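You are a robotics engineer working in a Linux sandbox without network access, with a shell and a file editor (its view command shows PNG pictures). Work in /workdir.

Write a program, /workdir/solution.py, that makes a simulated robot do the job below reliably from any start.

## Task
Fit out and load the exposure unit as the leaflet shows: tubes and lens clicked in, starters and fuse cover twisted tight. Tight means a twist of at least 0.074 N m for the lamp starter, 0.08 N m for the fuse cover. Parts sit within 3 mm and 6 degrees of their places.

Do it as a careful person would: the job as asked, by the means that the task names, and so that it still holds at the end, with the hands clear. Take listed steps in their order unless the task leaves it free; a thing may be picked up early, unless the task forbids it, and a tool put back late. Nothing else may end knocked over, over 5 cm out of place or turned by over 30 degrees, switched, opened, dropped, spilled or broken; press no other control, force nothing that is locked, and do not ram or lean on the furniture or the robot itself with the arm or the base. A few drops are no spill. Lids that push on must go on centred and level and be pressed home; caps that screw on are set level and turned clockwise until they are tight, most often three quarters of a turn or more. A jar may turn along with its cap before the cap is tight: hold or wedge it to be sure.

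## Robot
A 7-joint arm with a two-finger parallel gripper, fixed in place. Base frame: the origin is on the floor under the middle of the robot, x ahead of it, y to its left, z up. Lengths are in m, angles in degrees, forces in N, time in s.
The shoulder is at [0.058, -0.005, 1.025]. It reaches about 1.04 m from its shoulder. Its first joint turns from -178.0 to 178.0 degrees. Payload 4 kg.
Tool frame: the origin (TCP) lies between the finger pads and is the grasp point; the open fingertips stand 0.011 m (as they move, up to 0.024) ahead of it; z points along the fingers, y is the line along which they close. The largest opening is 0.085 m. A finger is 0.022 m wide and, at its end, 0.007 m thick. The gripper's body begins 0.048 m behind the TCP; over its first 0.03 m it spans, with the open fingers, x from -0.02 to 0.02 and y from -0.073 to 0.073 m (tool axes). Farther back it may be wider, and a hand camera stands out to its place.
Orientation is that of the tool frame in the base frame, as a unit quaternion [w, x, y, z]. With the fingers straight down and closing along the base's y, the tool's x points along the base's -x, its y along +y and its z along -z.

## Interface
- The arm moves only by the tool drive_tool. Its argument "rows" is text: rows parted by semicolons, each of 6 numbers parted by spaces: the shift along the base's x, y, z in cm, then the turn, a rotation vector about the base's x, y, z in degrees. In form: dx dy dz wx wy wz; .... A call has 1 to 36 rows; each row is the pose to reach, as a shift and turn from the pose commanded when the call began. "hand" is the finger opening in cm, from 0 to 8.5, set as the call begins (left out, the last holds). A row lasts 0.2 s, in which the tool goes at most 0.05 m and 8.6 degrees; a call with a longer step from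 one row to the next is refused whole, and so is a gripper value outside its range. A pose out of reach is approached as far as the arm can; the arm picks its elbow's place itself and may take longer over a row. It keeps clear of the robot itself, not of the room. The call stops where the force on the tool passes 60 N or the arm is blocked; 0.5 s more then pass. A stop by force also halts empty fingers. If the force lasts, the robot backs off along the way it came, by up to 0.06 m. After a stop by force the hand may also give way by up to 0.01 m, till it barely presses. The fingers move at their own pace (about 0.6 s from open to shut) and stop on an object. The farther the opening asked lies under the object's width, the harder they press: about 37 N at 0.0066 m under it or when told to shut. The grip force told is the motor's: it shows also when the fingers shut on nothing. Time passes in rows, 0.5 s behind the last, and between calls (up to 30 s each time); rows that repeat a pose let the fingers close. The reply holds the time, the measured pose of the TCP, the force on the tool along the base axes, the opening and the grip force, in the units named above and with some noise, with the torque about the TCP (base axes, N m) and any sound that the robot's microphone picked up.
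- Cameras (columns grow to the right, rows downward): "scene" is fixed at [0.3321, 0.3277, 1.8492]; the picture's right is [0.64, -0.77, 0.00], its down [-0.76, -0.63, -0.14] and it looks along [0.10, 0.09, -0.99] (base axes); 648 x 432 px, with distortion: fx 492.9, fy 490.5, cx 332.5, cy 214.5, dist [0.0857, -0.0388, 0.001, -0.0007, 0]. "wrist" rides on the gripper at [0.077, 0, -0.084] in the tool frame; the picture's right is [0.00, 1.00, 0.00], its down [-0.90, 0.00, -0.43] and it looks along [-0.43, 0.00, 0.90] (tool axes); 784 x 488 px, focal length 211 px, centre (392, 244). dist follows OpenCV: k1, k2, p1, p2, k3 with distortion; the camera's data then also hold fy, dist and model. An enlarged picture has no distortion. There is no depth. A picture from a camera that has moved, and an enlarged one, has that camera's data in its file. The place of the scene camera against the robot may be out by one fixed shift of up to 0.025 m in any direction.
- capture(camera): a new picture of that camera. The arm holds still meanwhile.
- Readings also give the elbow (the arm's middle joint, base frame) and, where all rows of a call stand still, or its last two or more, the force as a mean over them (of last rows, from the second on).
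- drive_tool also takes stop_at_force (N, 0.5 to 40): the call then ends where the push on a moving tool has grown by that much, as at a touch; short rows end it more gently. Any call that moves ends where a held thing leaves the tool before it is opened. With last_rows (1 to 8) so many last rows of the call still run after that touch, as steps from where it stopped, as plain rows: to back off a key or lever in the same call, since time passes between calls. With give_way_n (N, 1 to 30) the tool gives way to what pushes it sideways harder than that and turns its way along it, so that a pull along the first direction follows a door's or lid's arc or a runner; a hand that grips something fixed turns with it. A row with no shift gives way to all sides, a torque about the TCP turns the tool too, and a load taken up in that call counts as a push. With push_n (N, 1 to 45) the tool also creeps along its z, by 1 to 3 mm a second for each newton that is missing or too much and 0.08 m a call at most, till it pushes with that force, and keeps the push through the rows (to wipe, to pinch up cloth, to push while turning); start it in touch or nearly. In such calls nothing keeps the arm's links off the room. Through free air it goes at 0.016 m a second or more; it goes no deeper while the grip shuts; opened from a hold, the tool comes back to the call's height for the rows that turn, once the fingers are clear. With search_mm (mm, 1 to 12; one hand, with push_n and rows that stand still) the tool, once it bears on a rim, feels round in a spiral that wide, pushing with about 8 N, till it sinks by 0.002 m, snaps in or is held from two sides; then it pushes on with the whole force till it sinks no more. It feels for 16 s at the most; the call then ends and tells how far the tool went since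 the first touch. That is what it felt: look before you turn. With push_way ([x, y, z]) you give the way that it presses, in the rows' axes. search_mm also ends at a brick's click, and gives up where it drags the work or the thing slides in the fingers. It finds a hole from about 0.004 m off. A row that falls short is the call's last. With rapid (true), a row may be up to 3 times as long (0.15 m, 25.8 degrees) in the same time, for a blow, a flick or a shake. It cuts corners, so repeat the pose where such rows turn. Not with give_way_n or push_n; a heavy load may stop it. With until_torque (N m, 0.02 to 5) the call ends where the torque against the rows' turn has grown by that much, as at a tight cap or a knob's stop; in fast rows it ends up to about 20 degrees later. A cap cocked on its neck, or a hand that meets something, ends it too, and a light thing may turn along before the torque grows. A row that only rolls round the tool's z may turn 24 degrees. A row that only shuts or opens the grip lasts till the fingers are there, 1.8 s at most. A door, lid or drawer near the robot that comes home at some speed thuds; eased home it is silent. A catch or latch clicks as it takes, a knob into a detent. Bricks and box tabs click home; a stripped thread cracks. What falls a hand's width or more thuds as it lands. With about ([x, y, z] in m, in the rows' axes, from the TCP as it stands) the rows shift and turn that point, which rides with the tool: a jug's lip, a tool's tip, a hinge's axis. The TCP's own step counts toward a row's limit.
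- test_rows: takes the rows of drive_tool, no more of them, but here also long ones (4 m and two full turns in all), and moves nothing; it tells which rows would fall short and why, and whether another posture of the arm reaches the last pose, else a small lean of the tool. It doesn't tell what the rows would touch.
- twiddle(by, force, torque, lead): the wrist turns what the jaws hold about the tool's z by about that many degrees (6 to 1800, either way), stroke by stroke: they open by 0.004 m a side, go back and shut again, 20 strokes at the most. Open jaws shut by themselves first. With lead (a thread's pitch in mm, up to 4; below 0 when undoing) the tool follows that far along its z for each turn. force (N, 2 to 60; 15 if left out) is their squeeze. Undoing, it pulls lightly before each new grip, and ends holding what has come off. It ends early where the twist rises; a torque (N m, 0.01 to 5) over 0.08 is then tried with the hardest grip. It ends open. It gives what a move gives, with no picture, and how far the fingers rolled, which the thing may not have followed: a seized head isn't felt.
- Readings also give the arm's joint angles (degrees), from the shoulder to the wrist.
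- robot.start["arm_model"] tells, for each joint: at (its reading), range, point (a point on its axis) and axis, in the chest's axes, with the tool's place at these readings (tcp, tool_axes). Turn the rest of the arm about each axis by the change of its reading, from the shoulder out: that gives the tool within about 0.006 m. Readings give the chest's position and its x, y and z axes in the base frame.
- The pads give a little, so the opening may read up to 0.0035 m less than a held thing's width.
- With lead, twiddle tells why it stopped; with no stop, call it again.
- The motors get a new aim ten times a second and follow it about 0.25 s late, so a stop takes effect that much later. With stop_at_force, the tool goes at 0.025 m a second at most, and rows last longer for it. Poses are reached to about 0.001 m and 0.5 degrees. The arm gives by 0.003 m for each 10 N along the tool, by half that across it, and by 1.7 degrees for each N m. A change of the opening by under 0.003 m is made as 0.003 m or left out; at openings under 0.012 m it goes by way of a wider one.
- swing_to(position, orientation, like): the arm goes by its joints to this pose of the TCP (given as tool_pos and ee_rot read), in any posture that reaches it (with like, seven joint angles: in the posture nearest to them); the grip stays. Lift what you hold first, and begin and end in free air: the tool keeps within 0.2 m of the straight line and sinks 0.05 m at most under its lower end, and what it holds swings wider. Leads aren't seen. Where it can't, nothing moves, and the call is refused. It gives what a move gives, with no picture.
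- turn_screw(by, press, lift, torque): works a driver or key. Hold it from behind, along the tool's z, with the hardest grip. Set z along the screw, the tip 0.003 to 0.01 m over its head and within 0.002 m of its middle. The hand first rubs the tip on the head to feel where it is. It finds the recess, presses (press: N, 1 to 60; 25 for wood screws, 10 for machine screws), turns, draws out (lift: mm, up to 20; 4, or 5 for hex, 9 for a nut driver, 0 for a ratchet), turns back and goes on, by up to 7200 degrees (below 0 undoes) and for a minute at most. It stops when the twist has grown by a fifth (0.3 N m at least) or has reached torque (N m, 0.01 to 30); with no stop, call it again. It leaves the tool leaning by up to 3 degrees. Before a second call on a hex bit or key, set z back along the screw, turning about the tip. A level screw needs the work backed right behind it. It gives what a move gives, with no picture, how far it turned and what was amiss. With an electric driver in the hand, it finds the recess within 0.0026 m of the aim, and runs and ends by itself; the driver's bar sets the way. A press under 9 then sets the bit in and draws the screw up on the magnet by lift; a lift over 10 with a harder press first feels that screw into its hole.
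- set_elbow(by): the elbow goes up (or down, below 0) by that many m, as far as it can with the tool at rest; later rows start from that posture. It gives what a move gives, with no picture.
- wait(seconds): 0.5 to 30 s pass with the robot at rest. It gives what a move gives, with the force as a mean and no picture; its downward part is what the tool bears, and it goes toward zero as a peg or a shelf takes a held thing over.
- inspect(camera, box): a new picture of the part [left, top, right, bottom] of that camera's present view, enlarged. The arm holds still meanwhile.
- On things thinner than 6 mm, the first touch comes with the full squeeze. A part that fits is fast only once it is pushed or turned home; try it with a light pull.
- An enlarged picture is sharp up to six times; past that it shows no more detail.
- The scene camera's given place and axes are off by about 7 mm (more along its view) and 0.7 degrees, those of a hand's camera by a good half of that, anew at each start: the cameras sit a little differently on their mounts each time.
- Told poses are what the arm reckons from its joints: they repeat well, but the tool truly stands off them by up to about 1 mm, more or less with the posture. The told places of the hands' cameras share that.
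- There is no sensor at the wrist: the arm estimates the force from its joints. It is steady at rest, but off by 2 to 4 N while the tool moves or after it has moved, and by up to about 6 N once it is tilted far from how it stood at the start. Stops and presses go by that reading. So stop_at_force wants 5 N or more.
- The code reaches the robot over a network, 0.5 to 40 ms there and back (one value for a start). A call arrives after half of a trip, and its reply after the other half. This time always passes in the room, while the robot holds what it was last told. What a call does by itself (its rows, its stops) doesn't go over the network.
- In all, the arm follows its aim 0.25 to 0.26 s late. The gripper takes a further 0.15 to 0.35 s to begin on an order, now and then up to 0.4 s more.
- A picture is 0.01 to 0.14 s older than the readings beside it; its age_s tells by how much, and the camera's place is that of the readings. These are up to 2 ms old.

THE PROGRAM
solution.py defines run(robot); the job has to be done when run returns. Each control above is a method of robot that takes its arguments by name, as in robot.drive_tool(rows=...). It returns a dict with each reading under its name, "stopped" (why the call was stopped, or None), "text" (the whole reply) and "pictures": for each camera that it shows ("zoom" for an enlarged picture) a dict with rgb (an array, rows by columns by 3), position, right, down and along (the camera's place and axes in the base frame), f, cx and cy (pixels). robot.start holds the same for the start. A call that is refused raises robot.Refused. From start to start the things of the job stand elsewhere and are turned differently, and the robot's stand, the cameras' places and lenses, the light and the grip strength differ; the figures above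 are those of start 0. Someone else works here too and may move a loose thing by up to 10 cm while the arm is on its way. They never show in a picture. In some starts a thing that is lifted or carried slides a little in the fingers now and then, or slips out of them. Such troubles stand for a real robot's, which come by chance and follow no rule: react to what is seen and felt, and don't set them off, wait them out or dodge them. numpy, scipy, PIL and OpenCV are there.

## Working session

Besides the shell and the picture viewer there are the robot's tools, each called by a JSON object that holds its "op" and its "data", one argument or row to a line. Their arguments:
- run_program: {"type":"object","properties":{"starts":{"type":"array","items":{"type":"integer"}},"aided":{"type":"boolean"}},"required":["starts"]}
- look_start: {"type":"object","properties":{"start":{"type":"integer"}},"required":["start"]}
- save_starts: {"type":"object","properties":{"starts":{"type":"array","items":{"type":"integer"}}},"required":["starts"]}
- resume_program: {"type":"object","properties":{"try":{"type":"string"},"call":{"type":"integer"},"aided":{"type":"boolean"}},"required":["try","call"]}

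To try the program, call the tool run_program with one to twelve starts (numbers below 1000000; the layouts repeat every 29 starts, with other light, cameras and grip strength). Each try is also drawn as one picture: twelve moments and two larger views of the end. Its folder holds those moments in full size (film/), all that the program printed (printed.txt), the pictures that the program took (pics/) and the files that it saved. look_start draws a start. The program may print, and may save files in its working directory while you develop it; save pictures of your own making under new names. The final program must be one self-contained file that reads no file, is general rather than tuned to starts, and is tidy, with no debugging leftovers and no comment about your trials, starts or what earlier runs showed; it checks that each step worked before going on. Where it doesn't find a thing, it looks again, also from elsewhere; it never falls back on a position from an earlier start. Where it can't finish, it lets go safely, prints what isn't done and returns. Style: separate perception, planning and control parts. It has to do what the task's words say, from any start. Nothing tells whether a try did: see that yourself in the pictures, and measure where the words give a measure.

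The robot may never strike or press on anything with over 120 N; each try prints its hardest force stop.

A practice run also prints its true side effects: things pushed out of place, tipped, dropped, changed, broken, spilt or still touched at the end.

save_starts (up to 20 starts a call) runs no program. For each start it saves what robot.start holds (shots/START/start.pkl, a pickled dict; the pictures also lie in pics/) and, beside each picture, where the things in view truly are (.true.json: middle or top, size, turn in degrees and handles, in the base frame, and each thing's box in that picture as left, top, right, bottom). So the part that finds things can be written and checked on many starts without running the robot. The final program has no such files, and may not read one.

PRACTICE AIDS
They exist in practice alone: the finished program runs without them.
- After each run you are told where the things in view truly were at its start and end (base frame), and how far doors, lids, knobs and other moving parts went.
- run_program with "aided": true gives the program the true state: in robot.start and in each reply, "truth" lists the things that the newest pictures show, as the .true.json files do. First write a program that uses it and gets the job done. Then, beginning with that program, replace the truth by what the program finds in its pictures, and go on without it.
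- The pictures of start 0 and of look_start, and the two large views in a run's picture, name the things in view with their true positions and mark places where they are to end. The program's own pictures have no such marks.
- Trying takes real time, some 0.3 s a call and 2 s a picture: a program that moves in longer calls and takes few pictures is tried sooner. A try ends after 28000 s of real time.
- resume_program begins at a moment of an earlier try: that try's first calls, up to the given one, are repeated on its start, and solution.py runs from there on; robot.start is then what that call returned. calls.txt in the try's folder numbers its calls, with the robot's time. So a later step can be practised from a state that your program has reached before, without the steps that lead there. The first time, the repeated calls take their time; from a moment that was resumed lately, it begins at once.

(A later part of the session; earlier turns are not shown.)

```bash
cd /workdir; cat src/e_control.py; cat dev/dbg.py; cat dev/build.py; cat tmp/ed.py; cat dev/L
```

```text
# =====================================================================================
# Control
# =====================================================================================

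WORK_AREA = ((-560, 660), (-250, 135))
TOUCH, FIRM_PUSH, HARDEST_PUSH = 6, 32, 45


class Setback(Exception):
    """Something did not go as planned; the step can be tried again."""


class Arm:
    """The robot's arm and hand, in mm. aim is the pose last commanded, tool the pose last measured."""

    def __init__(self, robot):
        self.robot, self.clicked = robot, False
        self.read(robot.start)

    def read(self, reply):
        self.tool = shift(np.array(reply['tool_pos']) * 1000)
        self.tool[:3, :3] = Rotation.from_quat(np.roll(reply['ee_rot'], -1)).as_matrix()
        self.aim, self.joints, self.opening = self.tool, reply['joint angles'], reply['gripper_width'] * 1000
        self.force, self.torque = np.array(reply['wrist_force']), np.array(reply['wrist_torque'])
        self.stopped, self.heard = reply['stopped'], str(reply.get('heard') or '')
        for sound in re.findall('snap|click|pop', self.heard):
            self.clicked = sound != 'pop'
        LOG(self, reply) #DBG

    def follow(self, poses, opening=None, **options):
        """Drives through the poses. Tells whether it came to their end."""
        if opening is not None:
            options['hand'] = float(np.clip(opening / 10, 0, 8.5))
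        for first in range(0, len(poses), 36):
            batch = poses[first:first + 36]
            steps = [step_between(self.aim, pose) * np.repeat([0.1, 1], 3) for pose in batch]
            reply = self.robot.drive_tool(rows='; '.join(' '.join(f'{v:.3f}' for v in step) for step in steps), **options)
            self.read(reply)
            if self.stopped or 'out of reach' in reply['text']:
                return False
            self.aim = batch[-1]
        return True

    def slide(self, goal, pace=10, **options):
        return self.follow(straight(self.aim, goal, pace, 0.8 * min(pace, 10)), **options)

    def set_hand(self, opening):
        self.follow([self.aim], opening)

    def miss(self, goal):
        step = step_between(self.tool, goal)
        return max(length(step[:3]), length(step[3:]) * 1.5)

    def settle_at(self, goal):
        """Takes out what is left of the way to a pose in free air."""
        for _ in range(2):
            if 1.5 < self.miss(goal) < 25:
                self.slide(goal)
        return self.miss(goal) < 3

    def swing(self, goal):
        """Goes by the joints, into the posture that the planner reckons with."""
        self.read(self.robot.swing_to(position=(place(goal) / 1000).tolist(), like=posture(goal)[1].tolist(),
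                                      orientation=np.roll(Rotation.from_matrix(goal[:3, :3]).as_quat(), 1).tolist()))

    def raise_elbow(self):
        self.read(self.robot.set_elbow(by=0.3))

    def feel(self, goal, force=TOUCH):
        """Goes slowly toward a pose until something holds the tool up. Returns how far it still is."""
        way, start = normed(place(goal) - place(self.tool)), self.force
        for _ in range(5):
            before = self.tool
            if self.slide(goal, 3, stop_at_force=force) or (place(self.tool) - place(before)) @ way < 1.5:
                break
            if (place(goal) - place(self.tool)) @ way < 1 or length(self.force - start) > 2 * force:
                break
        return (place(goal) - place(self.tool)) @ way


class Carrier:
    """Takes the hand, and what it holds, about the bench."""

    def __init__(self, robot):
        self.robot, self.arm, self.world = robot, Arm(robot), None
        self.held = self.grip = None

    def cloud(self, opening=None):
        """Points on the hand and on what it holds."""
        clouds = [hand_cloud(width) for width in {self.arm.opening, opening or self.arm.opening}]
        if self.held:
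            clouds += [solid.shell(9) for solid in moved(self.held.kind.shape.solids, inverse(self.grip))]
        return np.vstack(clouds)

    def travel(self, goal, opening=None):
        arm = self.arm
        for again in (False, True):
            is_far = length((place(goal) - place(arm.tool))[:2]) > 50
            obstacles = self.world.obstacles(self.held) + [self.world.canopy] * bool(is_far)
            arm.follow(route(arm.aim, arm.joints[6], goal, self.cloud(opening), obstacles, 28 if self.held else 42), opening)
            stopped = arm.stopped
            self.check_grip()
            if stopped:
                raise Setback(f'the arm was stopped on its way ({stopped})')
            if arm.settle_at(goal):
                return
            if not again:
                self.change_posture(goal)
        raise Setback('the arm does not get there')

    def change_posture(self, goal):
        """Swings by the joints to high above a pose."""
        level = self.world.bench[2, 3] + 290
        self.arm.slide(eased(shift(Z * max(level - self.arm.aim[2, 3], 0)) @ self.arm.aim), 25)
        try:
            self.arm.swing(eased(shift(Z * max(level - goal[2, 3], 0)) @ goal))
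        except self.robot.Refused:
            self.arm.raise_elbow()

    def check_grip(self):
        if self.held:
            self.held.pose = self.arm.tool @ inverse(self.grip)
            if self.arm.opening < GRIPS[self.held.kind].width - 4.5:
                self.world.forget(self.held)
                self.held = None
                raise Setback('the part has slipped out of the fingers')


class Scout(Carrier):
    """Takes the wrist camera about and keeps what is known of the world up to date."""

    def __init__(self, robot):
        super().__init__(robot)
        self.wide = View.of(robot.start['pictures']['wrist'])
        self.rig = inverse(self.arm.tool) @ self.wide.camera
        self.mount, self.tint = np.eye(4), np.zeros(3)

    def photograph(self, points):
        """An enlarged wrist picture that takes in the points."""
        self.wide.camera = self.arm.tool @ self.rig @ self.mount
        full = np.array(self.wide.rgb.shape[1::-1])
        pixels = np.clip(self.wide.project(points), 0, full)
        size = full * np.clip((np.ptp(pixels, axis=0) / full).max(), 1 / 6, 0.99)
        corner = np.clip((pixels.min(0) + pixels.max(0) - size) / 2, 0, full - size - 0.01)
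        reply = self.robot.inspect(camera='wrist', box=[*corner.tolist(), *(corner + size).tolist()])
        hand = moved(finger_solids(self.arm.opening) + HAND_BODY[:2], self.arm.tool)
        SHOT(self, reply) #DBG
        return View.of(reply['pictures']['zoom'], self.mount, [solid.grown(1) for solid in hand], self.tint)

    def look(self, target, eye, points, facing=None):
        """Takes the camera to about an eye point and photographs the points round a target. Returns a list of views."""
        tool = viewpoint(target, eye, self.rig @ self.mount, self.arm.tool, self.world.obstacles() + [self.world.canopy],
                         self.cloud(85), facing)
        if tool is None:
            return []
        self.travel(tool, 85)
        if abs(self.arm.joints[2]) > 35:
            self.arm.raise_elbow()
        return [self.photograph(points)]

    def find_bench(self):
        """Finds the unit roughly in the scene picture, then makes sure of it with the wrist camera."""
        picture = self.robot.start['pictures']['scene']
        self.arm.raise_elbow()
        for turn in (40, -80, 120):
            bench = rough_bench([View.of(picture)], Z * (SHOULDER[2] - 275), 1000, np.arange(0, 360, 4), 10)
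            self.world = World(bench)
            middle, corners = apply(bench, [50, -40, 20]), apply(bench, grid([-330, 430], [-220, 130], [0]))
            views = [view for x in (-60, 160) for view in self.look(middle, apply(bench, [x, -160, 400]), corners)]
            self.world.bench, fit = sight_bench(bench, views) if views else (bench, 0)
            NOTE('bench', self.world.bench, fit) #DBG
            if fit > 0.38:
                return
            self.arm.slide(shift(30 * Z) @ spin(Z * turn, SHOULDER) @ self.arm.aim, 40)
            picture = self.robot.capture(camera='scene')['pictures']['scene']
        raise Setback('the exposure unit was not found')

    def calibrate(self):
        """Looks at the unit from all round, for its exact pose, the camera's mount and the light's colour."""
        bench, views = self.world.bench, []
        target, corners = apply(bench, [55, 0, PANEL]), apply(bench, grid([-120, 222], [-120, 120], [0, PANEL]))
        outward = heading(target - SHOULDER)
        for side, slope, roll in ((0, 12, -110), (-60, 32, -100), (0, 40, 0), (0, 12, 0), (60, 32, 100), (0, 12, 110)):
            eye = target + 270 * (spin(Z * (outward + side)) @ spin(Y * -slope))[:3, 2]
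            views += self.look(target, eye, corners, outward + roll)
        self.world.bench, mount = calibration(bench, views)
        for view in views:
            view.camera = view.camera @ mount
        self.mount, self.tint = self.mount @ mount, tint_of(views, self.world.bench)
        NOTE('calibrated', self.world.bench, step_between(np.eye(4), mount), [support(UNIT, self.world.bench, [view])[0] for view in views]) #DBG

    def scan(self, region, height):
        """Pictures that cover a region of the bench."""
        bench, views = self.world.bench, []
        half = np.array([0.56, 0.5]) * height
        xs, ys = (spaced(min(low + h, (low + high) / 2), max(high - h, (low + high) / 2), 2 * h + 10)
                  for (low, high), h in zip(region, half * [0.7, 0.65]))
        xs = xs[::-1] if apply(inverse(bench), place(self.arm.tool))[0] > xs.mean() else xs
        for y in ys:
            for x in xs:
                corners = apply(bench, grid(x + half[0] * np.r_[-1, 1], y + half[1] * np.r_[-1, 1], [0, 30]))
                views += self.look(apply(bench, [x, y, 0]), apply(bench, [x, y - 40, height]), corners, heading(bench[:3, 1]))
            xs = xs[::-1]
        return views

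    def survey(self, region=WORK_AREA, height=290, anywhere=False):
        """Looks over a region and renews what is known of the loose parts in it."""
        world, views = self.world, self.scan(region, height)
        for thing in world.loose():
            near = best_views(views, place(thing.pose), world.blockers(thing))
            if near and inside(region, world.local(place(thing.pose))):
                thing.pose, thing.score = pin_down(thing.kind, world.bench, thing.pose, near, world.blockers(thing))
                if thing.score < SURE:
                    world.forget(thing)
        for kind in KINDS:
            if world.missing(kind):
                world.things += detect(kind, world.missing(kind), world.bench, views, world.fixtures,
                                       world.things + world.phantoms(kind), region, anywhere)
        NOTE('survey', self) #DBG

    def survey_round(self, point):
        region = [(max(at - 170, low), min(at + 170, high)) for at, (low, high) in zip(self.world.local(point), WORK_AREA)]
        self.survey(region, anywhere=True)

    def search(self, kind):
        """Looks for a part where one was last seen, then everywhere, then everywhere from nearer."""
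        world = self.world
        for point in [place(thing.pose) for thing in world.forgotten if thing.kind is kind][-1:]:
            self.survey_round(point)
        for height, anywhere in ((290, False), (215, True)):
            if not world.loose(kind):
                self.survey(WORK_AREA, height, anywhere)

    def examine(self, thing):
        """Looks closely at a thing from three sides and corrects its pose."""
        world, kind, centre = self.world, thing.kind, place(thing.pose)
        distance, size, views = 175 + kind.shape.radius, kind.shape.radius + 25, []
        for side in (0, 120, -120):
            eye = centre + distance * (spin(Z * (heading(centre - SHOULDER) + side)) @ spin(Y * -24))[:3, 2]
            views += self.look(centre, eye, ball(centre, size), heading(centre - SHOULDER))
        region = [(at - size, at + size) for at in world.local(centre)[:2]]
        found = detect(kind, 1, world.bench, views, world.fixtures, world.others(thing), region, True)
        found.append(Thing(kind, *pin_down(kind, world.bench, thing.pose, views, world.blockers(thing))))
        best = max(found, key=lambda each: each.score)
        NOTE('examined', thing, found) #DBG
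        if best.score < LIKELY + 0.05:
            world.forget(thing, doubted=True)
            raise Setback(f'the {kind.name} is not where it was seen')
        thing.pose, thing.score = best.pose, best.score


import json as _json, time as _time, pickle as _pickle, traceback as _tb
np.set_printoptions(precision=2,suppress=True,linewidth=200,legacy='1.25')
_S=dict(call=0,pic=0,truth=None,shots=[],w=None,log=[],setbacks=[],t=0)
_KN={'lamp tube':TUBE,'lamp starter':STARTER,'cartridge fuse':FUSE,'pilot lens':LENS,'fuse cover':COVER,'glass top':GLASS,'coated screen':SCREEN,'pressure pad':PAD,'ring weight':RING}
def DEBUG(*a): pass
def _p(*a):
    if 'f' not in _S: _S['f']=open('log.txt','w',buffering=1)
    print(*a,file=_S['f'])
def _b(T):
    w=_S['w']
    return T if w is None or w.world is None else inverse(w.world.bench)@T
def LOG(arm,reply):
    _S['call']+=1; _S['t']=reply['t']
    extra=[l for l in reply['text'].split('\n') if l.split(':')[0] not in ('t','tool_pos','ee_rot','wrist_force','wrist_torque','gripper_width','gripper_force','joint angles','elbow','chest position','chest axes',"joints allow a turn about the tool's z of",'mean force','stops so far')]
    _p('      #%d t%.0f'%(_S['call']-1,reply['t']),place(_b(arm.tool)).round(1),'F',arm.force.round(1),'T',arm.torque.round(3).tolist(),'w%.1f g%.0f'%(arm.opening,reply['gripper_force']),np.round(reply['joint angles']).astype(int),*extra)
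def SHOT(w,reply):
    _S['call']+=1; _S['pic']+=1; _S['truth']=reply.get('truth'); _S['w']=w
    _p('      #%d pic %d'%(_S['call']-1,_S['pic']-1))
    _S['shots'].append(dict(call=_S['call']-1,tool=w.arm.tool,opening=w.arm.opening,mount=w.mount,tint=w.tint,bench=w.world and w.world.bench,truth=_S['truth'],
        things=[(t.kind.name,t.pose,t.fitted,t is w.held) for t in (w.world.things if w.world else [])],grip=w.grip))
def DUMP(): _pickle.dump(_S['shots'],open('shots.pkl','wb'))
def TRUE(kind,pose,truth=None):
    l=[t for t in (truth or _S['truth'] or []) if _KN.get(t['name']) is kind]
    if not l: return ''
    t=min(l,key=lambda t:length(np.array(t['centre'])*1000-place(pose))); B=_S['w'].world.bench
    return 'err %s true tilt %s yaw %.0f'%(((place(pose)-np.array(t['centre'])*1000)@B[:3,:3]).round(1),t['tilt'],wrapped(t['yaw']-heading(B[:3,0])))
def _fmt(a):
    if isinstance(a,Thing):
        T=_b(a.pose); return '<%s %s ax %s s%.2f %s>'%(a.kind.name.split()[-1],place(T).round(1),T[:3,2].round(2) if not a.kind.square else '%.1f/%.1f'%(angle(T[:3,2],Z),wrapped(heading(T[:3,0]),90)),a.score,TRUE(a.kind,a.pose))
    if isinstance(a,Move):
        return 'move %s cost %.1f tilt %d->%d goal %s %s grip %s q7 %d->%d'%(a.thing.kind.name,a.cost,tilt(a.start@a.grip),tilt(a.goal@a.grip),place(_b(a.goal)).round(),'seat' if a.seat else 'stage',place(a.grip).round(1),posture(a.start@a.grip)[1][6],posture(a.goal@a.grip)[1][6])
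    if isinstance(a,Scout):
        tr=[t for s in _S['shots'][::-1][:14] for t in s['truth'] or []]; old=_S['truth']; _S['truth']=tr
        r=''.join('\n   '+_fmt(t) for t in a.world.things if not t.fitted); _S['truth']=old; return r
    if isinstance(a,np.ndarray) and a.shape==(4,4): return '%s yaw %.2f'%(place(a).round(1),heading(a[:3,0]))
    if isinstance(a,list) and a and isinstance(a[0],float): return str(np.array(a))
    if isinstance(a,list): return ' '.join(map(_fmt,a))
    if isinstance(a,float): return '%.2f'%a
    return str(a)
def NOTE(*a):
    if a[0]=='SETBACK': _S['setbacks'].append('#%d %s'%(_S['call'],a[1]))
    _p('*','[%.0f]'%_time.process_time(),*map(_fmt,a))
_run=run
def run(robot):
    try: (globals().get('experiment') or _run)(robot)
    except Exception: _p(_tb.format_exc()); print(_tb.format_exc()[-500:])
    finally:
        DUMP(); w=_S["w"]
        if w is None: return
        print('fitted',sum(t.fitted for t in w.world.things),'calls',_S['call'],'pics',_S['pic'],'cpu %.0f'%_time.process_time(),'|','; '.join(_S['setbacks'])[:600])
"""build.py [final | experiment.py]"""
import sys,glob
src=''.join(open(f).read() for f in sorted(glob.glob('/workdir/src/*.py')))
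if sys.argv[1:]==['final']: src=''.join(l for l in src.splitlines(True) if '#DBG' not in l)
else:
    src+=open('/workdir/dev/dbg.py').read()
    for f in sys.argv[1:]: src+='\n'+open(f).read()
compile(src,'solution.py','exec'); open('/workdir/solution.py','w').write(src)
def sub(path,*pairs):
    s=open('/workdir/'+path).read()
    for a,b in zip(pairs[::2],pairs[1::2]):
        assert s.count(a)==1,(s.count(a),a)
        s=s.replace(a,b)
    open('/workdir/'+path,'w').write(s)
def between(path,a,b,new):
    """replace from the start of a up to (not including) b; b=None: to the end"""
    s=open('/workdir/'+path).read(); assert s.count(a)==1,(s.count(a),a); i=s.index(a); j=len(s) if b is None else s.index(b,i+1)
    open('/workdir/'+path,'w').write(s[:i]+new+s[j:])
#!/bin/bash
# L run from to : compact log between calls ; notes only with N=1
f=$(ls -d /workdir/runs/$1 | tail -1)/log.txt
awk -v a=${2:-0} -v b=${3:-99999} -v n=${N:-0} '/^ +#[0-9]+/{c=substr($1,2)+0; if(n)next} c>=a&&c<=b{sub(/^ +#/,"#"); if(n)printf "#%d ",c; print}' $f | sed -E 's/ +/ /g; s/\[ /[/g; s/ \]/]/g; s/the force on the tool changed by as much as was asked/FORCE/; s/\* \[[0-9]+\]/*/' | cut -c1-${W:-230}
```

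```bash
cd /workdir; cat src/f_handling.py; tail -c +29001 src/c_perception.py
```

```text
class Fitter(Scout):
    """Picks up the parts and fits them."""

    def pick(self, move):
        arm, thing, width = self.arm, move.thing, GRIPS[move.thing.kind].width
        tool = move.start @ move.grip
        self.travel(tool @ shift(-STAND_OFF * Z), widest_opening(tool, width, self.world.obstacles(thing)))
        view = self.photograph(outline_of(thing.kind, thing.pose, 12))
        pose, score = follow_up(thing.kind, thing.pose, [view], self.world.blockers(thing))
        NOTE('stand-off', step_between(thing.pose, pose), score) #DBG
        if score < LIKELY:
            raise Setback(f'the {thing.kind.name} has moved')
        tool, thing.pose = pose @ inverse(thing.pose) @ tool, pose
        arm.slide(tool @ shift(-(STAND_OFF - 8) * Z))
        if arm.feel(tool) > 2.5:
            raise Setback(f'something is in the way to the {thing.kind.name}')
        arm.set_hand(0)
        if abs(arm.opening - width) > 3.5:
            raise Setback(f'the fingers did not close on the {thing.kind.name}')
        self.held, self.grip = thing, move.grip @ shift(place(inverse(tool) @ arm.tool) * [1, 0, 1])
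        self.check_grip()

    def line_up(self, move, is_near):
        """Measures how the part sits in the fingers and where it has to go. Returns the part's goal."""
        world, thing = self.world, self.held
        points = [outline_of(thing.kind, pose, 14) for pose in (thing.pose, move.goal)]
        if move.seat and not is_near:
            points.append(apply(world.bench, grid([-110, 210], [-110, 110], [PANEL])))
        view = self.photograph(np.vstack(points))
        pose, score = in_hand(thing.kind, thing.pose, self.arm.tool, view, world.blockers(thing))
        NOTE('in hand', step_between(inverse(self.grip), inverse(self.arm.tool) @ pose), score, Thing(thing.kind, pose)) #DBG
        if score > LIKELY + 0.05:
            thing.pose, self.grip = pose, inverse(pose) @ self.arm.tool
        elif is_near and move.seat:
            raise Setback(f'the {thing.kind.name} sits askew in the fingers')
        if move.seat and not is_near:
            old = world.bench #DBG
            world.shift_bench(track_unit(world.bench, [view], world.parts()))
            NOTE('unit', step_between(old, world.bench)[[0, 1, 5]], support(UNIT, world.bench, [view], world.parts())[0]) #DBG
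        target = seat_seen(move.seat, world, [view]) if move.seat else move.goal
        NOTE('seat', step_between(move.goal, target)[:3]) #DBG
        return nearest_likeness(thing.kind, target, thing.pose)

    def bring(self, move):
        """Carries the part to just over its goal. Returns the tool's pose for the part at the goal."""
        for _ in range(3):
            depth, goal = move.seat.depth if move.seat else 0, move.goal
            for is_near in (False, True):
                self.travel(shift(Z * (depth + HOVER + (0 if is_near else 25))) @ goal @ self.grip)
                goal = self.line_up(move, is_near)
                if length(step_between(move.grip, self.grip)) > 6:
                    break
            else:
                self.arm.slide(shift(Z * (depth + 4)) @ goal @ self.grip, 5)
                return goal @ self.grip
            move = Planner(self.world, self.held, self.grip).move_to(goal, move.seat)
            if move is None:
                break
        raise Setback(f'the {self.held.kind.name} has slid in the fingers')

    def insert(self, seat, tool):
        """Lowers the part into its seat, feeling round for it if it catches on the rim."""
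        arm, tool = self.arm, shift(Z * seat.slack) @ tool
        left = arm.feel(shift(-2 * Z) @ tool) - 2
        NOTE('felt', left, step_between(tool, arm.tool)) #DBG
        if left > seat.stroke + 3 and not seat.kind.square:
            arm.follow([arm.aim], push_n=8, push_way=[0, 0, -1], search_mm=3)
            tool = shift((place(arm.tool) - place(tool)) * [1, 1, 0]) @ tool
            left = arm.feel(shift(-2 * Z) @ tool) - 2
            NOTE('searched', left) #DBG
        self.check_grip()
        if left > seat.stroke + 3:
            raise Setback(f'the {seat.kind.name} does not go in')

    def press_home(self):
        """Presses harder and harder, yielding to sideways forces, until the part clicks. Tells whether it did."""
        arm, unloaded = self.arm, self.arm.force
        for _ in range(14):
            if arm.clicked or arm.force[2] > FIRM_PUSH:
                break
            arm.slide(shift((arm.force - unloaded) * [0.3, 0.3, 0] - 2.5 * Z) @ arm.aim, 1.5)
        if not arm.clicked:
            arm.follow([arm.aim] * 12, push_n=HARDEST_PUSH, push_way=[0, 0, -1])
        arm.slide(arm.tool, 5)
        return arm.clicked

    def tighten(self, seat):
        """Turns the part clockwise, stroke by stroke, until the fingers slip round it. Tells whether they do."""
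        arm, width, turned = self.arm, GRIPS[seat.kind].width, 0
        obstacles, centre = self.world.obstacles(self.held), place(self.held.pose)
        for _ in range(20):
            wanted = max(seat.turn - turned, 0) + 60
            ahead, back = twist_range(arm.aim, centre, width, obstacles)
            if ahead < min(wanted, ahead + back - 20):
                back = min(back, wanted - ahead + 10)
                arm.set_hand(width + 8)
                arm.follow(twist(arm.aim, centre, -back, 0))
                ahead += back
            arm.set_hand(0)
            self.check_grip()
            stroke, torques = min(ahead, wanted), []
            turned += stroke
            poses = twist(arm.aim, centre, stroke, seat.pitch * (turned < seat.turn + 90))
            for batch in [poses[:-3]] + [[pose] for pose in poses[-3:]] if turned > seat.turn else [poses]:
                if not arm.follow(batch):
                    return False
                torques.append(arm.torque[2])
            arm.set_hand(width + 8)
            NOTE('turned', turned, ahead, back, np.array(torques), np.mean(torques) - arm.torque[2]) #DBG
            if turned > seat.turn + 20 and np.mean(torques) - arm.torque[2] > seat.torque:
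                return True
            if turned > seat.turn + 400:
                break
        return False

    def release(self):
        arm = self.arm
        width = GRIPS[self.held.kind].width if self.held else arm.opening
        if self.held:
            self.held.pose, self.held = arm.tool @ inverse(self.grip), None
        arm.set_hand(max(arm.opening, width + 9))
        arm.slide(eased(arm.aim @ shift(-STAND_OFF * Z)))

    def confirm(self, thing, seat):
        """Tells whether the part that was let go is seen in its seat; in doubt it takes a closer look."""
        view = self.photograph(outline_of(thing.kind, thing.pose, 14))
        pose, score = follow_up(thing.kind, nearest_likeness(thing.kind, self.world.bench @ seat.pose, thing.pose), [view],
                                self.world.blockers(thing))
        NOTE('confirm', Thing(thing.kind, pose, score), seat.miss(self.world.bench, pose)) #DBG
        if score > SURE - 0.1 and seat.miss(self.world.bench, pose) < 0.8:
            thing.pose = pose
        else:
            self.examine(thing)
        return seat.miss(self.world.bench, thing.pose) < 1

    def choose(self, seat):
        """The part to take for a seat: one that is already there, else the handiest."""
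        if not self.world.loose(seat.kind):
            self.search(seat.kind)
        things = self.world.loose(seat.kind)
        if not things:
            raise Setback(f'no {seat.kind.name} was found')
        nearest = min(things, key=lambda thing: seat.miss(self.world.bench, thing.pose))
        move = cheapest(Planner(self.world, thing).toward(seat) for thing in things)
        return move.thing if move and seat.miss(self.world.bench, nearest.pose) > 8 else nearest

    def stage(self, move):
        """Sets a part down on a free spot."""
        self.pick(move)
        self.arm.feel(shift(-3 * Z) @ self.bring(move))
        self.release()

    def roll(self, thing, tool, stroke):
        """Rolls a lying part along under the finger tips."""
        arm = self.arm
        self.travel(shift(Z * 25) @ tool, 0)
        if abs(arm.feel(shift(-4 * Z) @ tool) - 4) > 3:
            raise Setback(f'the {thing.kind.name} is not under the fingers')
        arm.slide(shift(stroke - 1.5 * Z) @ arm.aim, 1.5)
        arm.slide(shift(Z * 25) @ arm.aim, 3)
        thing.pose = shift(stroke / 2) @ thing.pose

    def make_room(self, thing, seat):
        """Rolls a part out of a nook, or takes away the neighbour that hems it in."""
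        planner = Planner(self.world, thing)
        other = planner.hindrance(seat)
        if other:
            self.examine(other)
            move = Planner(self.world, other).aside(90)
            NOTE('clearing', move) #DBG
            if move:
                return self.stage(move)
        roll = planner.way_out(seat)
        rolling = roll is not None and planner.rolling(roll)
        NOTE('rolling', roll, rolling and rolling[1]) #DBG
        if not rolling:
            raise Setback(f'there is no way to take the {thing.kind.name}')
        self.roll(thing, *rolling)

    def handle(self, thing, seat):
        """Makes one move with a part: into its seat or to where it can be gripped better."""
        self.examine(thing)
        move = Planner(self.world, thing).toward(seat)
        NOTE(move) #DBG
        if move is None:
            return self.make_room(thing, seat)
        if move.seat is None:
            return self.stage(move)
        self.arm.clicked = False
        if seat.stroke and seat.miss(self.world.bench, thing.pose) < 1 + seat.stroke / 2.6:
            move.start = nearest_likeness(thing.kind, thing.pose, move.goal)
            self.pick(move)
        else:
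            self.pick(move)
            self.insert(seat, self.bring(move))
        is_fast = self.press_home() if seat.clicks else self.tighten(seat) if seat.torque else True
        self.release()
        thing.fitted = self.confirm(thing, seat) and is_fast

    def let_go(self):
        """Puts down what the hand holds, on a free spot if it can, and gets clear."""
        arm = self.arm
        if self.held:
            arm.feel(shift(30 * Z) @ arm.aim, 10)
            move = Planner(self.world, self.held, self.grip).aside()
            if move:
                self.travel(shift(Z * 30) @ move.goal @ self.grip)
            arm.feel(shift(-Z * (45 if move else 250)) @ arm.aim)
        if self.held or arm.tool[2, 3] < self.world.bench[2, 3] + 130:
            self.release()

    def recover(self):
        """Empties the hand and looks at the place of the trouble."""
        trouble = place(self.arm.tool)
        self.let_go()
        self.survey_round(trouble)

    def fill(self, seat):
        """Tries until a part is fitted in the seat."""
        thing, trouble, troubled = None, Setback(f'the {seat.kind.name} does not stay in its place'), False
        for _ in range(14):
            try:
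                if troubled:
                    self.recover()
                troubled = False
                thing = thing if thing in self.world.things else self.choose(seat)
                self.handle(thing, seat)
                if thing.fitted:
                    return
            except (Setback, self.robot.Refused) as setback:
                NOTE('SETBACK', setback) #DBG
                trouble, troubled = setback, True
        raise trouble

    def withdraw(self):
        """Empties the hand and lifts it clear of the work."""
        arm = self.arm
        for _ in range(3):
            if self.held:
                with contextlib.suppress(Setback, self.robot.Refused):
                    self.let_go()
        if self.world:
            arm.slide(eased(shift(Z * max(self.world.bench[2, 3] + 280 - arm.aim[2, 3], 0)) @ arm.aim), 25)


def persist(step, robot):
    """Does a step, and up to twice more if it meets with a setback."""
    for _ in range(2):
        with contextlib.suppress(Setback, robot.Refused):
            return step()
    return step()


def run(robot):
    fitter, to_do = Fitter(robot), list(SEATS)
    _S['w'] = fitter #DBG
    try:
        for step in (fitter.find_bench, fitter.calibrate, fitter.survey):
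            persist(step, robot)
        while to_do:
            NOTE('SEAT', to_do[0].kind.name, SEATS.index(to_do[0])) #DBG
            fitter.fill(to_do[0])
            to_do.pop(0)
    except (Setback, robot.Refused) as trouble:
        print(f'Stopped: {trouble}. Not fitted:', ', '.join(seat.kind.name for seat in to_do))
    finally:
        fitter.withdraw()
```

```bash
cd /workdir; N=1 W=170 dev/L '018_start0' 380 640 | head -90
```

```text
#380 * stand-off [0.09 -0.15 0.06 0.05 0.01 -0.33] 0.96
#385 * in hand [0.48 -0.21 0.34 0.05 -3.23 0.03] 0.96 <lens [184.4 -74.1 106.] ax [-0.03 0.05 1.] s1.00 err [0.4 -0.1 -0.8] true tilt 0 yaw -161>
#385 * unit [0.36 -0.04 0.08] 0.75
#385 * seat [0.57 0.05 -0.01]
#387 * in hand [-0.12 0.1 -0.08 -0.03 3.02 -0.01] 1.00 <lens [184.7 -75. 81.] ax [0.02 -0.04 1.] s1.00 err [0.4 0.2 -0.7] true tilt 3 yaw -161>
#387 * seat [0.82 0.25 -0.]
#389 * felt 1.24 [0.16 -0.21 1.24 -0.02 -0.17 -0.06]
#408 * confirm <lens [186.1 -74.9 58.3] ax [0. -0.01 1.] s1.00 err [1.1 -0.4 -1.5] true tilt 0 yaw -171> 0.43
#414 * examined <lens [186.1 -74.9 58.3] ax [0. -0.01 1.] s0.79 err [1.1 -0.4 -1.5] true tilt 0 yaw -171> <lens [185.7 -74.6 59.9] ax [-0. -0.01 1.] s0.93 err [0.7 -0.2 0
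#414 * move pilot lens cost 1.6 tilt 0->0 goal [185. -75. 58.] seat grip [0. 0. 17.8] q7 -40->-48
#416 * stand-off [-0.04 0.25 0.08 -0.13 -0.07 -2.71] 1.00
#435 * confirm <lens [185. -74.7 58.3] ax [-0.01 -0. 1.] s1.00 err [-0. -0.3 -0.4] true tilt 0 yaw -175> 0.15
#435 * SEAT fuse cover 10
#441 * examined <cover [-234.1 -205.2 15.] ax [0. -0. 1.] s0.80 err [0.2 0.2 -0.7] true tilt 0 yaw 95> <cover [-234. -204.9 15.] ax [0. -0. 1.] s0.75 err [0.3 0.5 -0.7] t
#441 * move fuse cover cost 0.4 tilt 7->7 goal [136. -50. 78.] seat grip [2.6 0. 19.2] q7 -30->57
#443 * stand-off [-0.31 -0.32 -0.4 0.23 -0.1 -0.24] 0.96
#448 * in hand [-0.01 -0.38 -0.01 -0.2 -0.18 0.04] 0.63 <cover [136.5 -50.2 140.] ax [0. 0. 1.] s1.00 err [0.4 -0.2 -0.7] true tilt 0 yaw 135>
#448 * unit [-0.1 -0.04 0.06] 0.71
#448 * seat [0.04 0.02 0.]
#450 * in hand [-0.2 0.39 -0.13 -0.11 0.31 0.82] 0.52 <cover [137.1 -49.6 114.4] ax [0. -0. 1.] s1.00 err [0.4 -0.3 -1.3] true tilt 0 yaw 135>
#450 * seat [0.37 -0.28 -0.]
#453 * felt 4.09 [0.06 -0.33 4.1 0.01 0.06 0.16]
#459 * turned 280 280 85 [0.12] 0.01
#466 * turned 560 280 280 [0.08] 0.06
#474 * turned 780 230 230 [0.41 0.56 0.4 0.25] 0.41
#477 * confirm <cover [136.2 -49.2 77.9] ax [-0. -0. 1.] s0.80 err [0.2 0.8 -0.8] true tilt 0 yaw 134> 0.33
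#477 * SEAT glass top 11
#483 * examined <top [-254.6 11.6 16.2] ax 0.0/0.1 s0.90 err [-0.7 0.4 -0.6] true tilt 0 yaw 0> <top [-254.4 12. 16.2] ax 0.0/0.2 s0.88 err [-0.5 0.8 -0.6] true tilt 0 ya
#483 * move glass top cost 2.4 tilt 7->7 goal [0. 0. 56.] seat grip [2.7 -90. 25.3] q7 69->92
#485 * stand-off [-0.45 0.33 0.23 0.1 -0.16 -0.09] 0.78
#490 * in hand [-0.42 0.21 6.68 -0.21 -0.04 0.53] 0.73 <top [0.4 0.3 95.5] ax 0.2/-0.8 s1.00 err [-1.1 -0. -4.2] true tilt 2 yaw 0>
#490 * unit [0.32 -0.79 -0.11] 0.96
#490 * seat [0.37 -0.85 -0.]
#492 * in hand [0.22 0.19 0.45 0.12 -0.1 0.06] 0.75 <top [1.1 0.2 101.8] ax 0.4/-0.3 s1.00 err [-1.1 0.9 -4.] true tilt 3 yaw 0>
#492 * unit [-0.09 -0.06 0.08] 0.98
#492 * seat [-0.15 0. 0.]
#494 * in hand [-0.33 -0.13 1. 0.18 0.14 0.01] 0.76 <top [0.9 -0.2 75.3] ax 0.6/-0.3 s1.00 err [-1.2 0.4 -4.4] true tilt 3 yaw 0>
#494 * seat [0.5 0.27 -0.]
#496 * felt -1.08 [0.36 0.26 -1.11 -0.12 -0.69 -0.]
#499 * confirm <top [-0.3 0.6 56.6] ax 0.2/-0.2 s0.87 err [0.4 -0.2 -0.1] true tilt 0 yaw 0> 0.27
#499 * SEAT coated screen 12
#505 * examined <screen [334.9 31.2 13.] ax 0.0/0.2 s0.93 err [-0.1 -0.3 -0.7] true tilt 0 yaw 0> <screen [335.1 31.7 13.] ax 0.0/0.1 s0.86 err [0.1 0.2 -0.7] true tilt 0
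#505 * move coated screen cost 3.3 tilt 16->15 goal [0. -0. 64.] seat grip [-5.3 71. 29.] q7 19->98
#507 * stand-off [-0.25 -0.22 -0.16 -0.02 0.1 0.17] 0.78
#512 * in hand [0.36 0.16 -0.04 -0.56 0.09 -0.1] 0.71 <screen [0.6 0.5 116.] ax 0.5/-0.5 s1.00 err [-0.1 -0.2 -1.7] true tilt 0 yaw 89>
#512 * unit [22.18 -18.4 -0.17] 0.81
#512 * seat [22.19 -18.38 -0.]
#514 * in hand [0.24 0.06 0.83 -0.44 -0.32 0.25] 0.80 <screen [0.2 0.5 90.5] ax 0.7/-0.5 s1.00 err [-0.8 0.3 -2.2] true tilt 1 yaw 90>
#514 * seat [21.95 -18.3 0.]
#518 * felt 7.95 [1. 0.46 7.96 -0.11 0.23 -0.05]
#518 * SETBACK the coated screen does not go in
#531 * survey 
#531 <screen [1.3 1.1 72.5] ax 6.1/0.1 s0.90 err [0.3 0.9 -0.3] true tilt 6 yaw 90>
#531 <pad [458.7 -157.2 37.] ax 0.0/24.5 s0.83 err [-0.4 0.2 -0.6] true tilt 0 yaw -156>
#531 <weight [-388.5 -183.1 8.] ax [0. -0. 1.] s0.96 err [0.1 0.1 -0.7] true tilt 0 yaw -105>
#531 <weight [-288.6 -144.1 8.] ax [0. -0. 1.] s0.94 err [-0.1 0.2 -0.7] true tilt 0 yaw 80>
#537 * examined <screen [1.3 1.1 72.5] ax 6.1/0.1 s0.90 err [0.3 0.9 -0.3] true tilt 6 yaw 90> <screen [1.3 0.9 72.5] ax 5.7/0.1 s0.93 err [0.3 0.7 -0.2] true tilt 6 yaw 
#537 * move coated screen cost 2.0 tilt 5->0 goal [0. 0. 64.] seat grip [0. 71. 26.9] q7 83->87
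#539 * stand-off [-0.03 -0.12 0.08 -0.08 -0.18 -0.03] 0.79
#544 * in hand [0.3 -0.15 -0.38 -0.33 0.04 -0.08] 0.77 <screen [0.1 -0.7 116.7] ax 0.3/0.0 s1.00 err [-0.2 -0.2 -1.1] true tilt 0 yaw 90>
#544 * unit [14.13 -10.89 0.1] 0.38
#544 * seat [15. -11.74 -0.]
#553 * in hand [-0.67 -0.08 0.91 0.09 -7.96 0.29] 0.74 <screen [1.8 0.8 93.8] ax 8.7/-0.2 s1.00 err [0.1 0. -1.] true tilt 9 yaw 90>
#553 * seat [13.65 -11.1 0.]
#555 * in hand [-0.43 0.06 0.49 -0.4 -0.36 0.21] 0.80 <screen [0.2 0.2 116.9] ax 0.8/-0.3 s1.00 err [-0.1 -0.5 -1.8] true tilt 1 yaw 90>
#555 * unit [5.78 -6.22 -0.04] 0.87
#555 * seat [6.49 -6.25 -0.]
#559 * in hand [-0.88 0.28 0.75 0.08 -7.98 0.03] 0.75 <screen [-0.2 0.9 94.1] ax 8.5/0.3 s1.00 err [0.2 0.6 -2.7] true tilt 8 yaw 90>
#559 * seat [6.18 -5.85 -0.]
#561 * in hand [-0. -0.38 -0.42 0. 0.04 0.01] 0.79 <screen [-0.5 0.5 117.9] ax 0.1/0.2 s1.00 err [-0.1 0.1 -1.9] true tilt 1 yaw 90>
#561 * unit [0.18 0.18 0.01] 0.85
#561 * seat [0.26 0.03 -0.]
#565 * in hand [-0.43 0.14 -0.99 0.07 -7.96 -0.11] 0.71 <screen [-0.2 0.8 95.2] ax 8.3/0.4 s1.00 err [-0.4 0. -1.5] true tilt 8 yaw 90>
#565 * seat [-0.17 0.43 0.]
#565 * SETBACK the coated screen has slid in the fingers
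#579 * survey 
#579 <screen [-241.7 -13.1 17.5] ax 0.1/0.1 s0.93 err [0.4 1.1 -3.3] true tilt 5 yaw 0>
#579 <pad [432.3 -160.1 37.] ax 0.0/24.4 s0.83 err [-0.4 0.2 -0.6] true tilt 0 yaw -156>
#579 <weight [-414.8 -185.1 8.] ax [0. -0. 1.] s0.96 err [0.1 0.1 -0.7] true tilt 0 yaw -105>
#579 <weight [-314.9 -146.1 8.] ax [0. -0. 1.] s0.94 err [-0.1 0.2 -0.7] true tilt 0 yaw 80>
#585 * examined <screen [-241.7 -13.1 17.5] ax 0.1/0.1 s0.93 err [0.4 1.1 -3.3] true tilt 5 yaw 0> <screen [-242.4 -13.4 19.8] ax 5.0/-0.0 s0.87 err [-0.2 0.9 -1.] true t
#585 * move coated screen cost 2.5 tilt 2->7 goal [-0. 0. 64.] seat grip [-2.7 71. 28.2] q7 71->96
#587 * stand-off [-0.25 -0.75 -0.24 0.06 -0.02 -0.07] 0.83
#592 * in hand [0.09 0.15 -0.49 -0.58 0.09 -0.] 0.79 <screen [0.7 -0.7 117.1] ax 0.5/-0.2 s1.00 err [0.4 -0. -0.7] true tilt 0 yaw 0>
#592 * unit [6.13 -5.87 -0.01] 0.92
#592 * seat [6.17 -5.89 -0.]
#596 * in hand [-1.58 -0.11 1.96 -0.28 -11.61 0.4] 0.72 <screen [0.9 -0.3 92.2] ax 11.8/-0.4 s1.00 err [-0.1 -0.2 -2.6] true tilt 11 yaw 0>
#596 * seat [5.91 -6.23 0.]
#598 * in hand [0.59 -0.01 -0.41 0.43 0.22 -0.11] 0.80 <screen [0.2 -0.7 117.] ax 0.6/0.1 s1.00 err [0.7 0.8 -1.8] true tilt 1 yaw -90>
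#598 * unit [-23.3 15.31 0.2] 0.43
```

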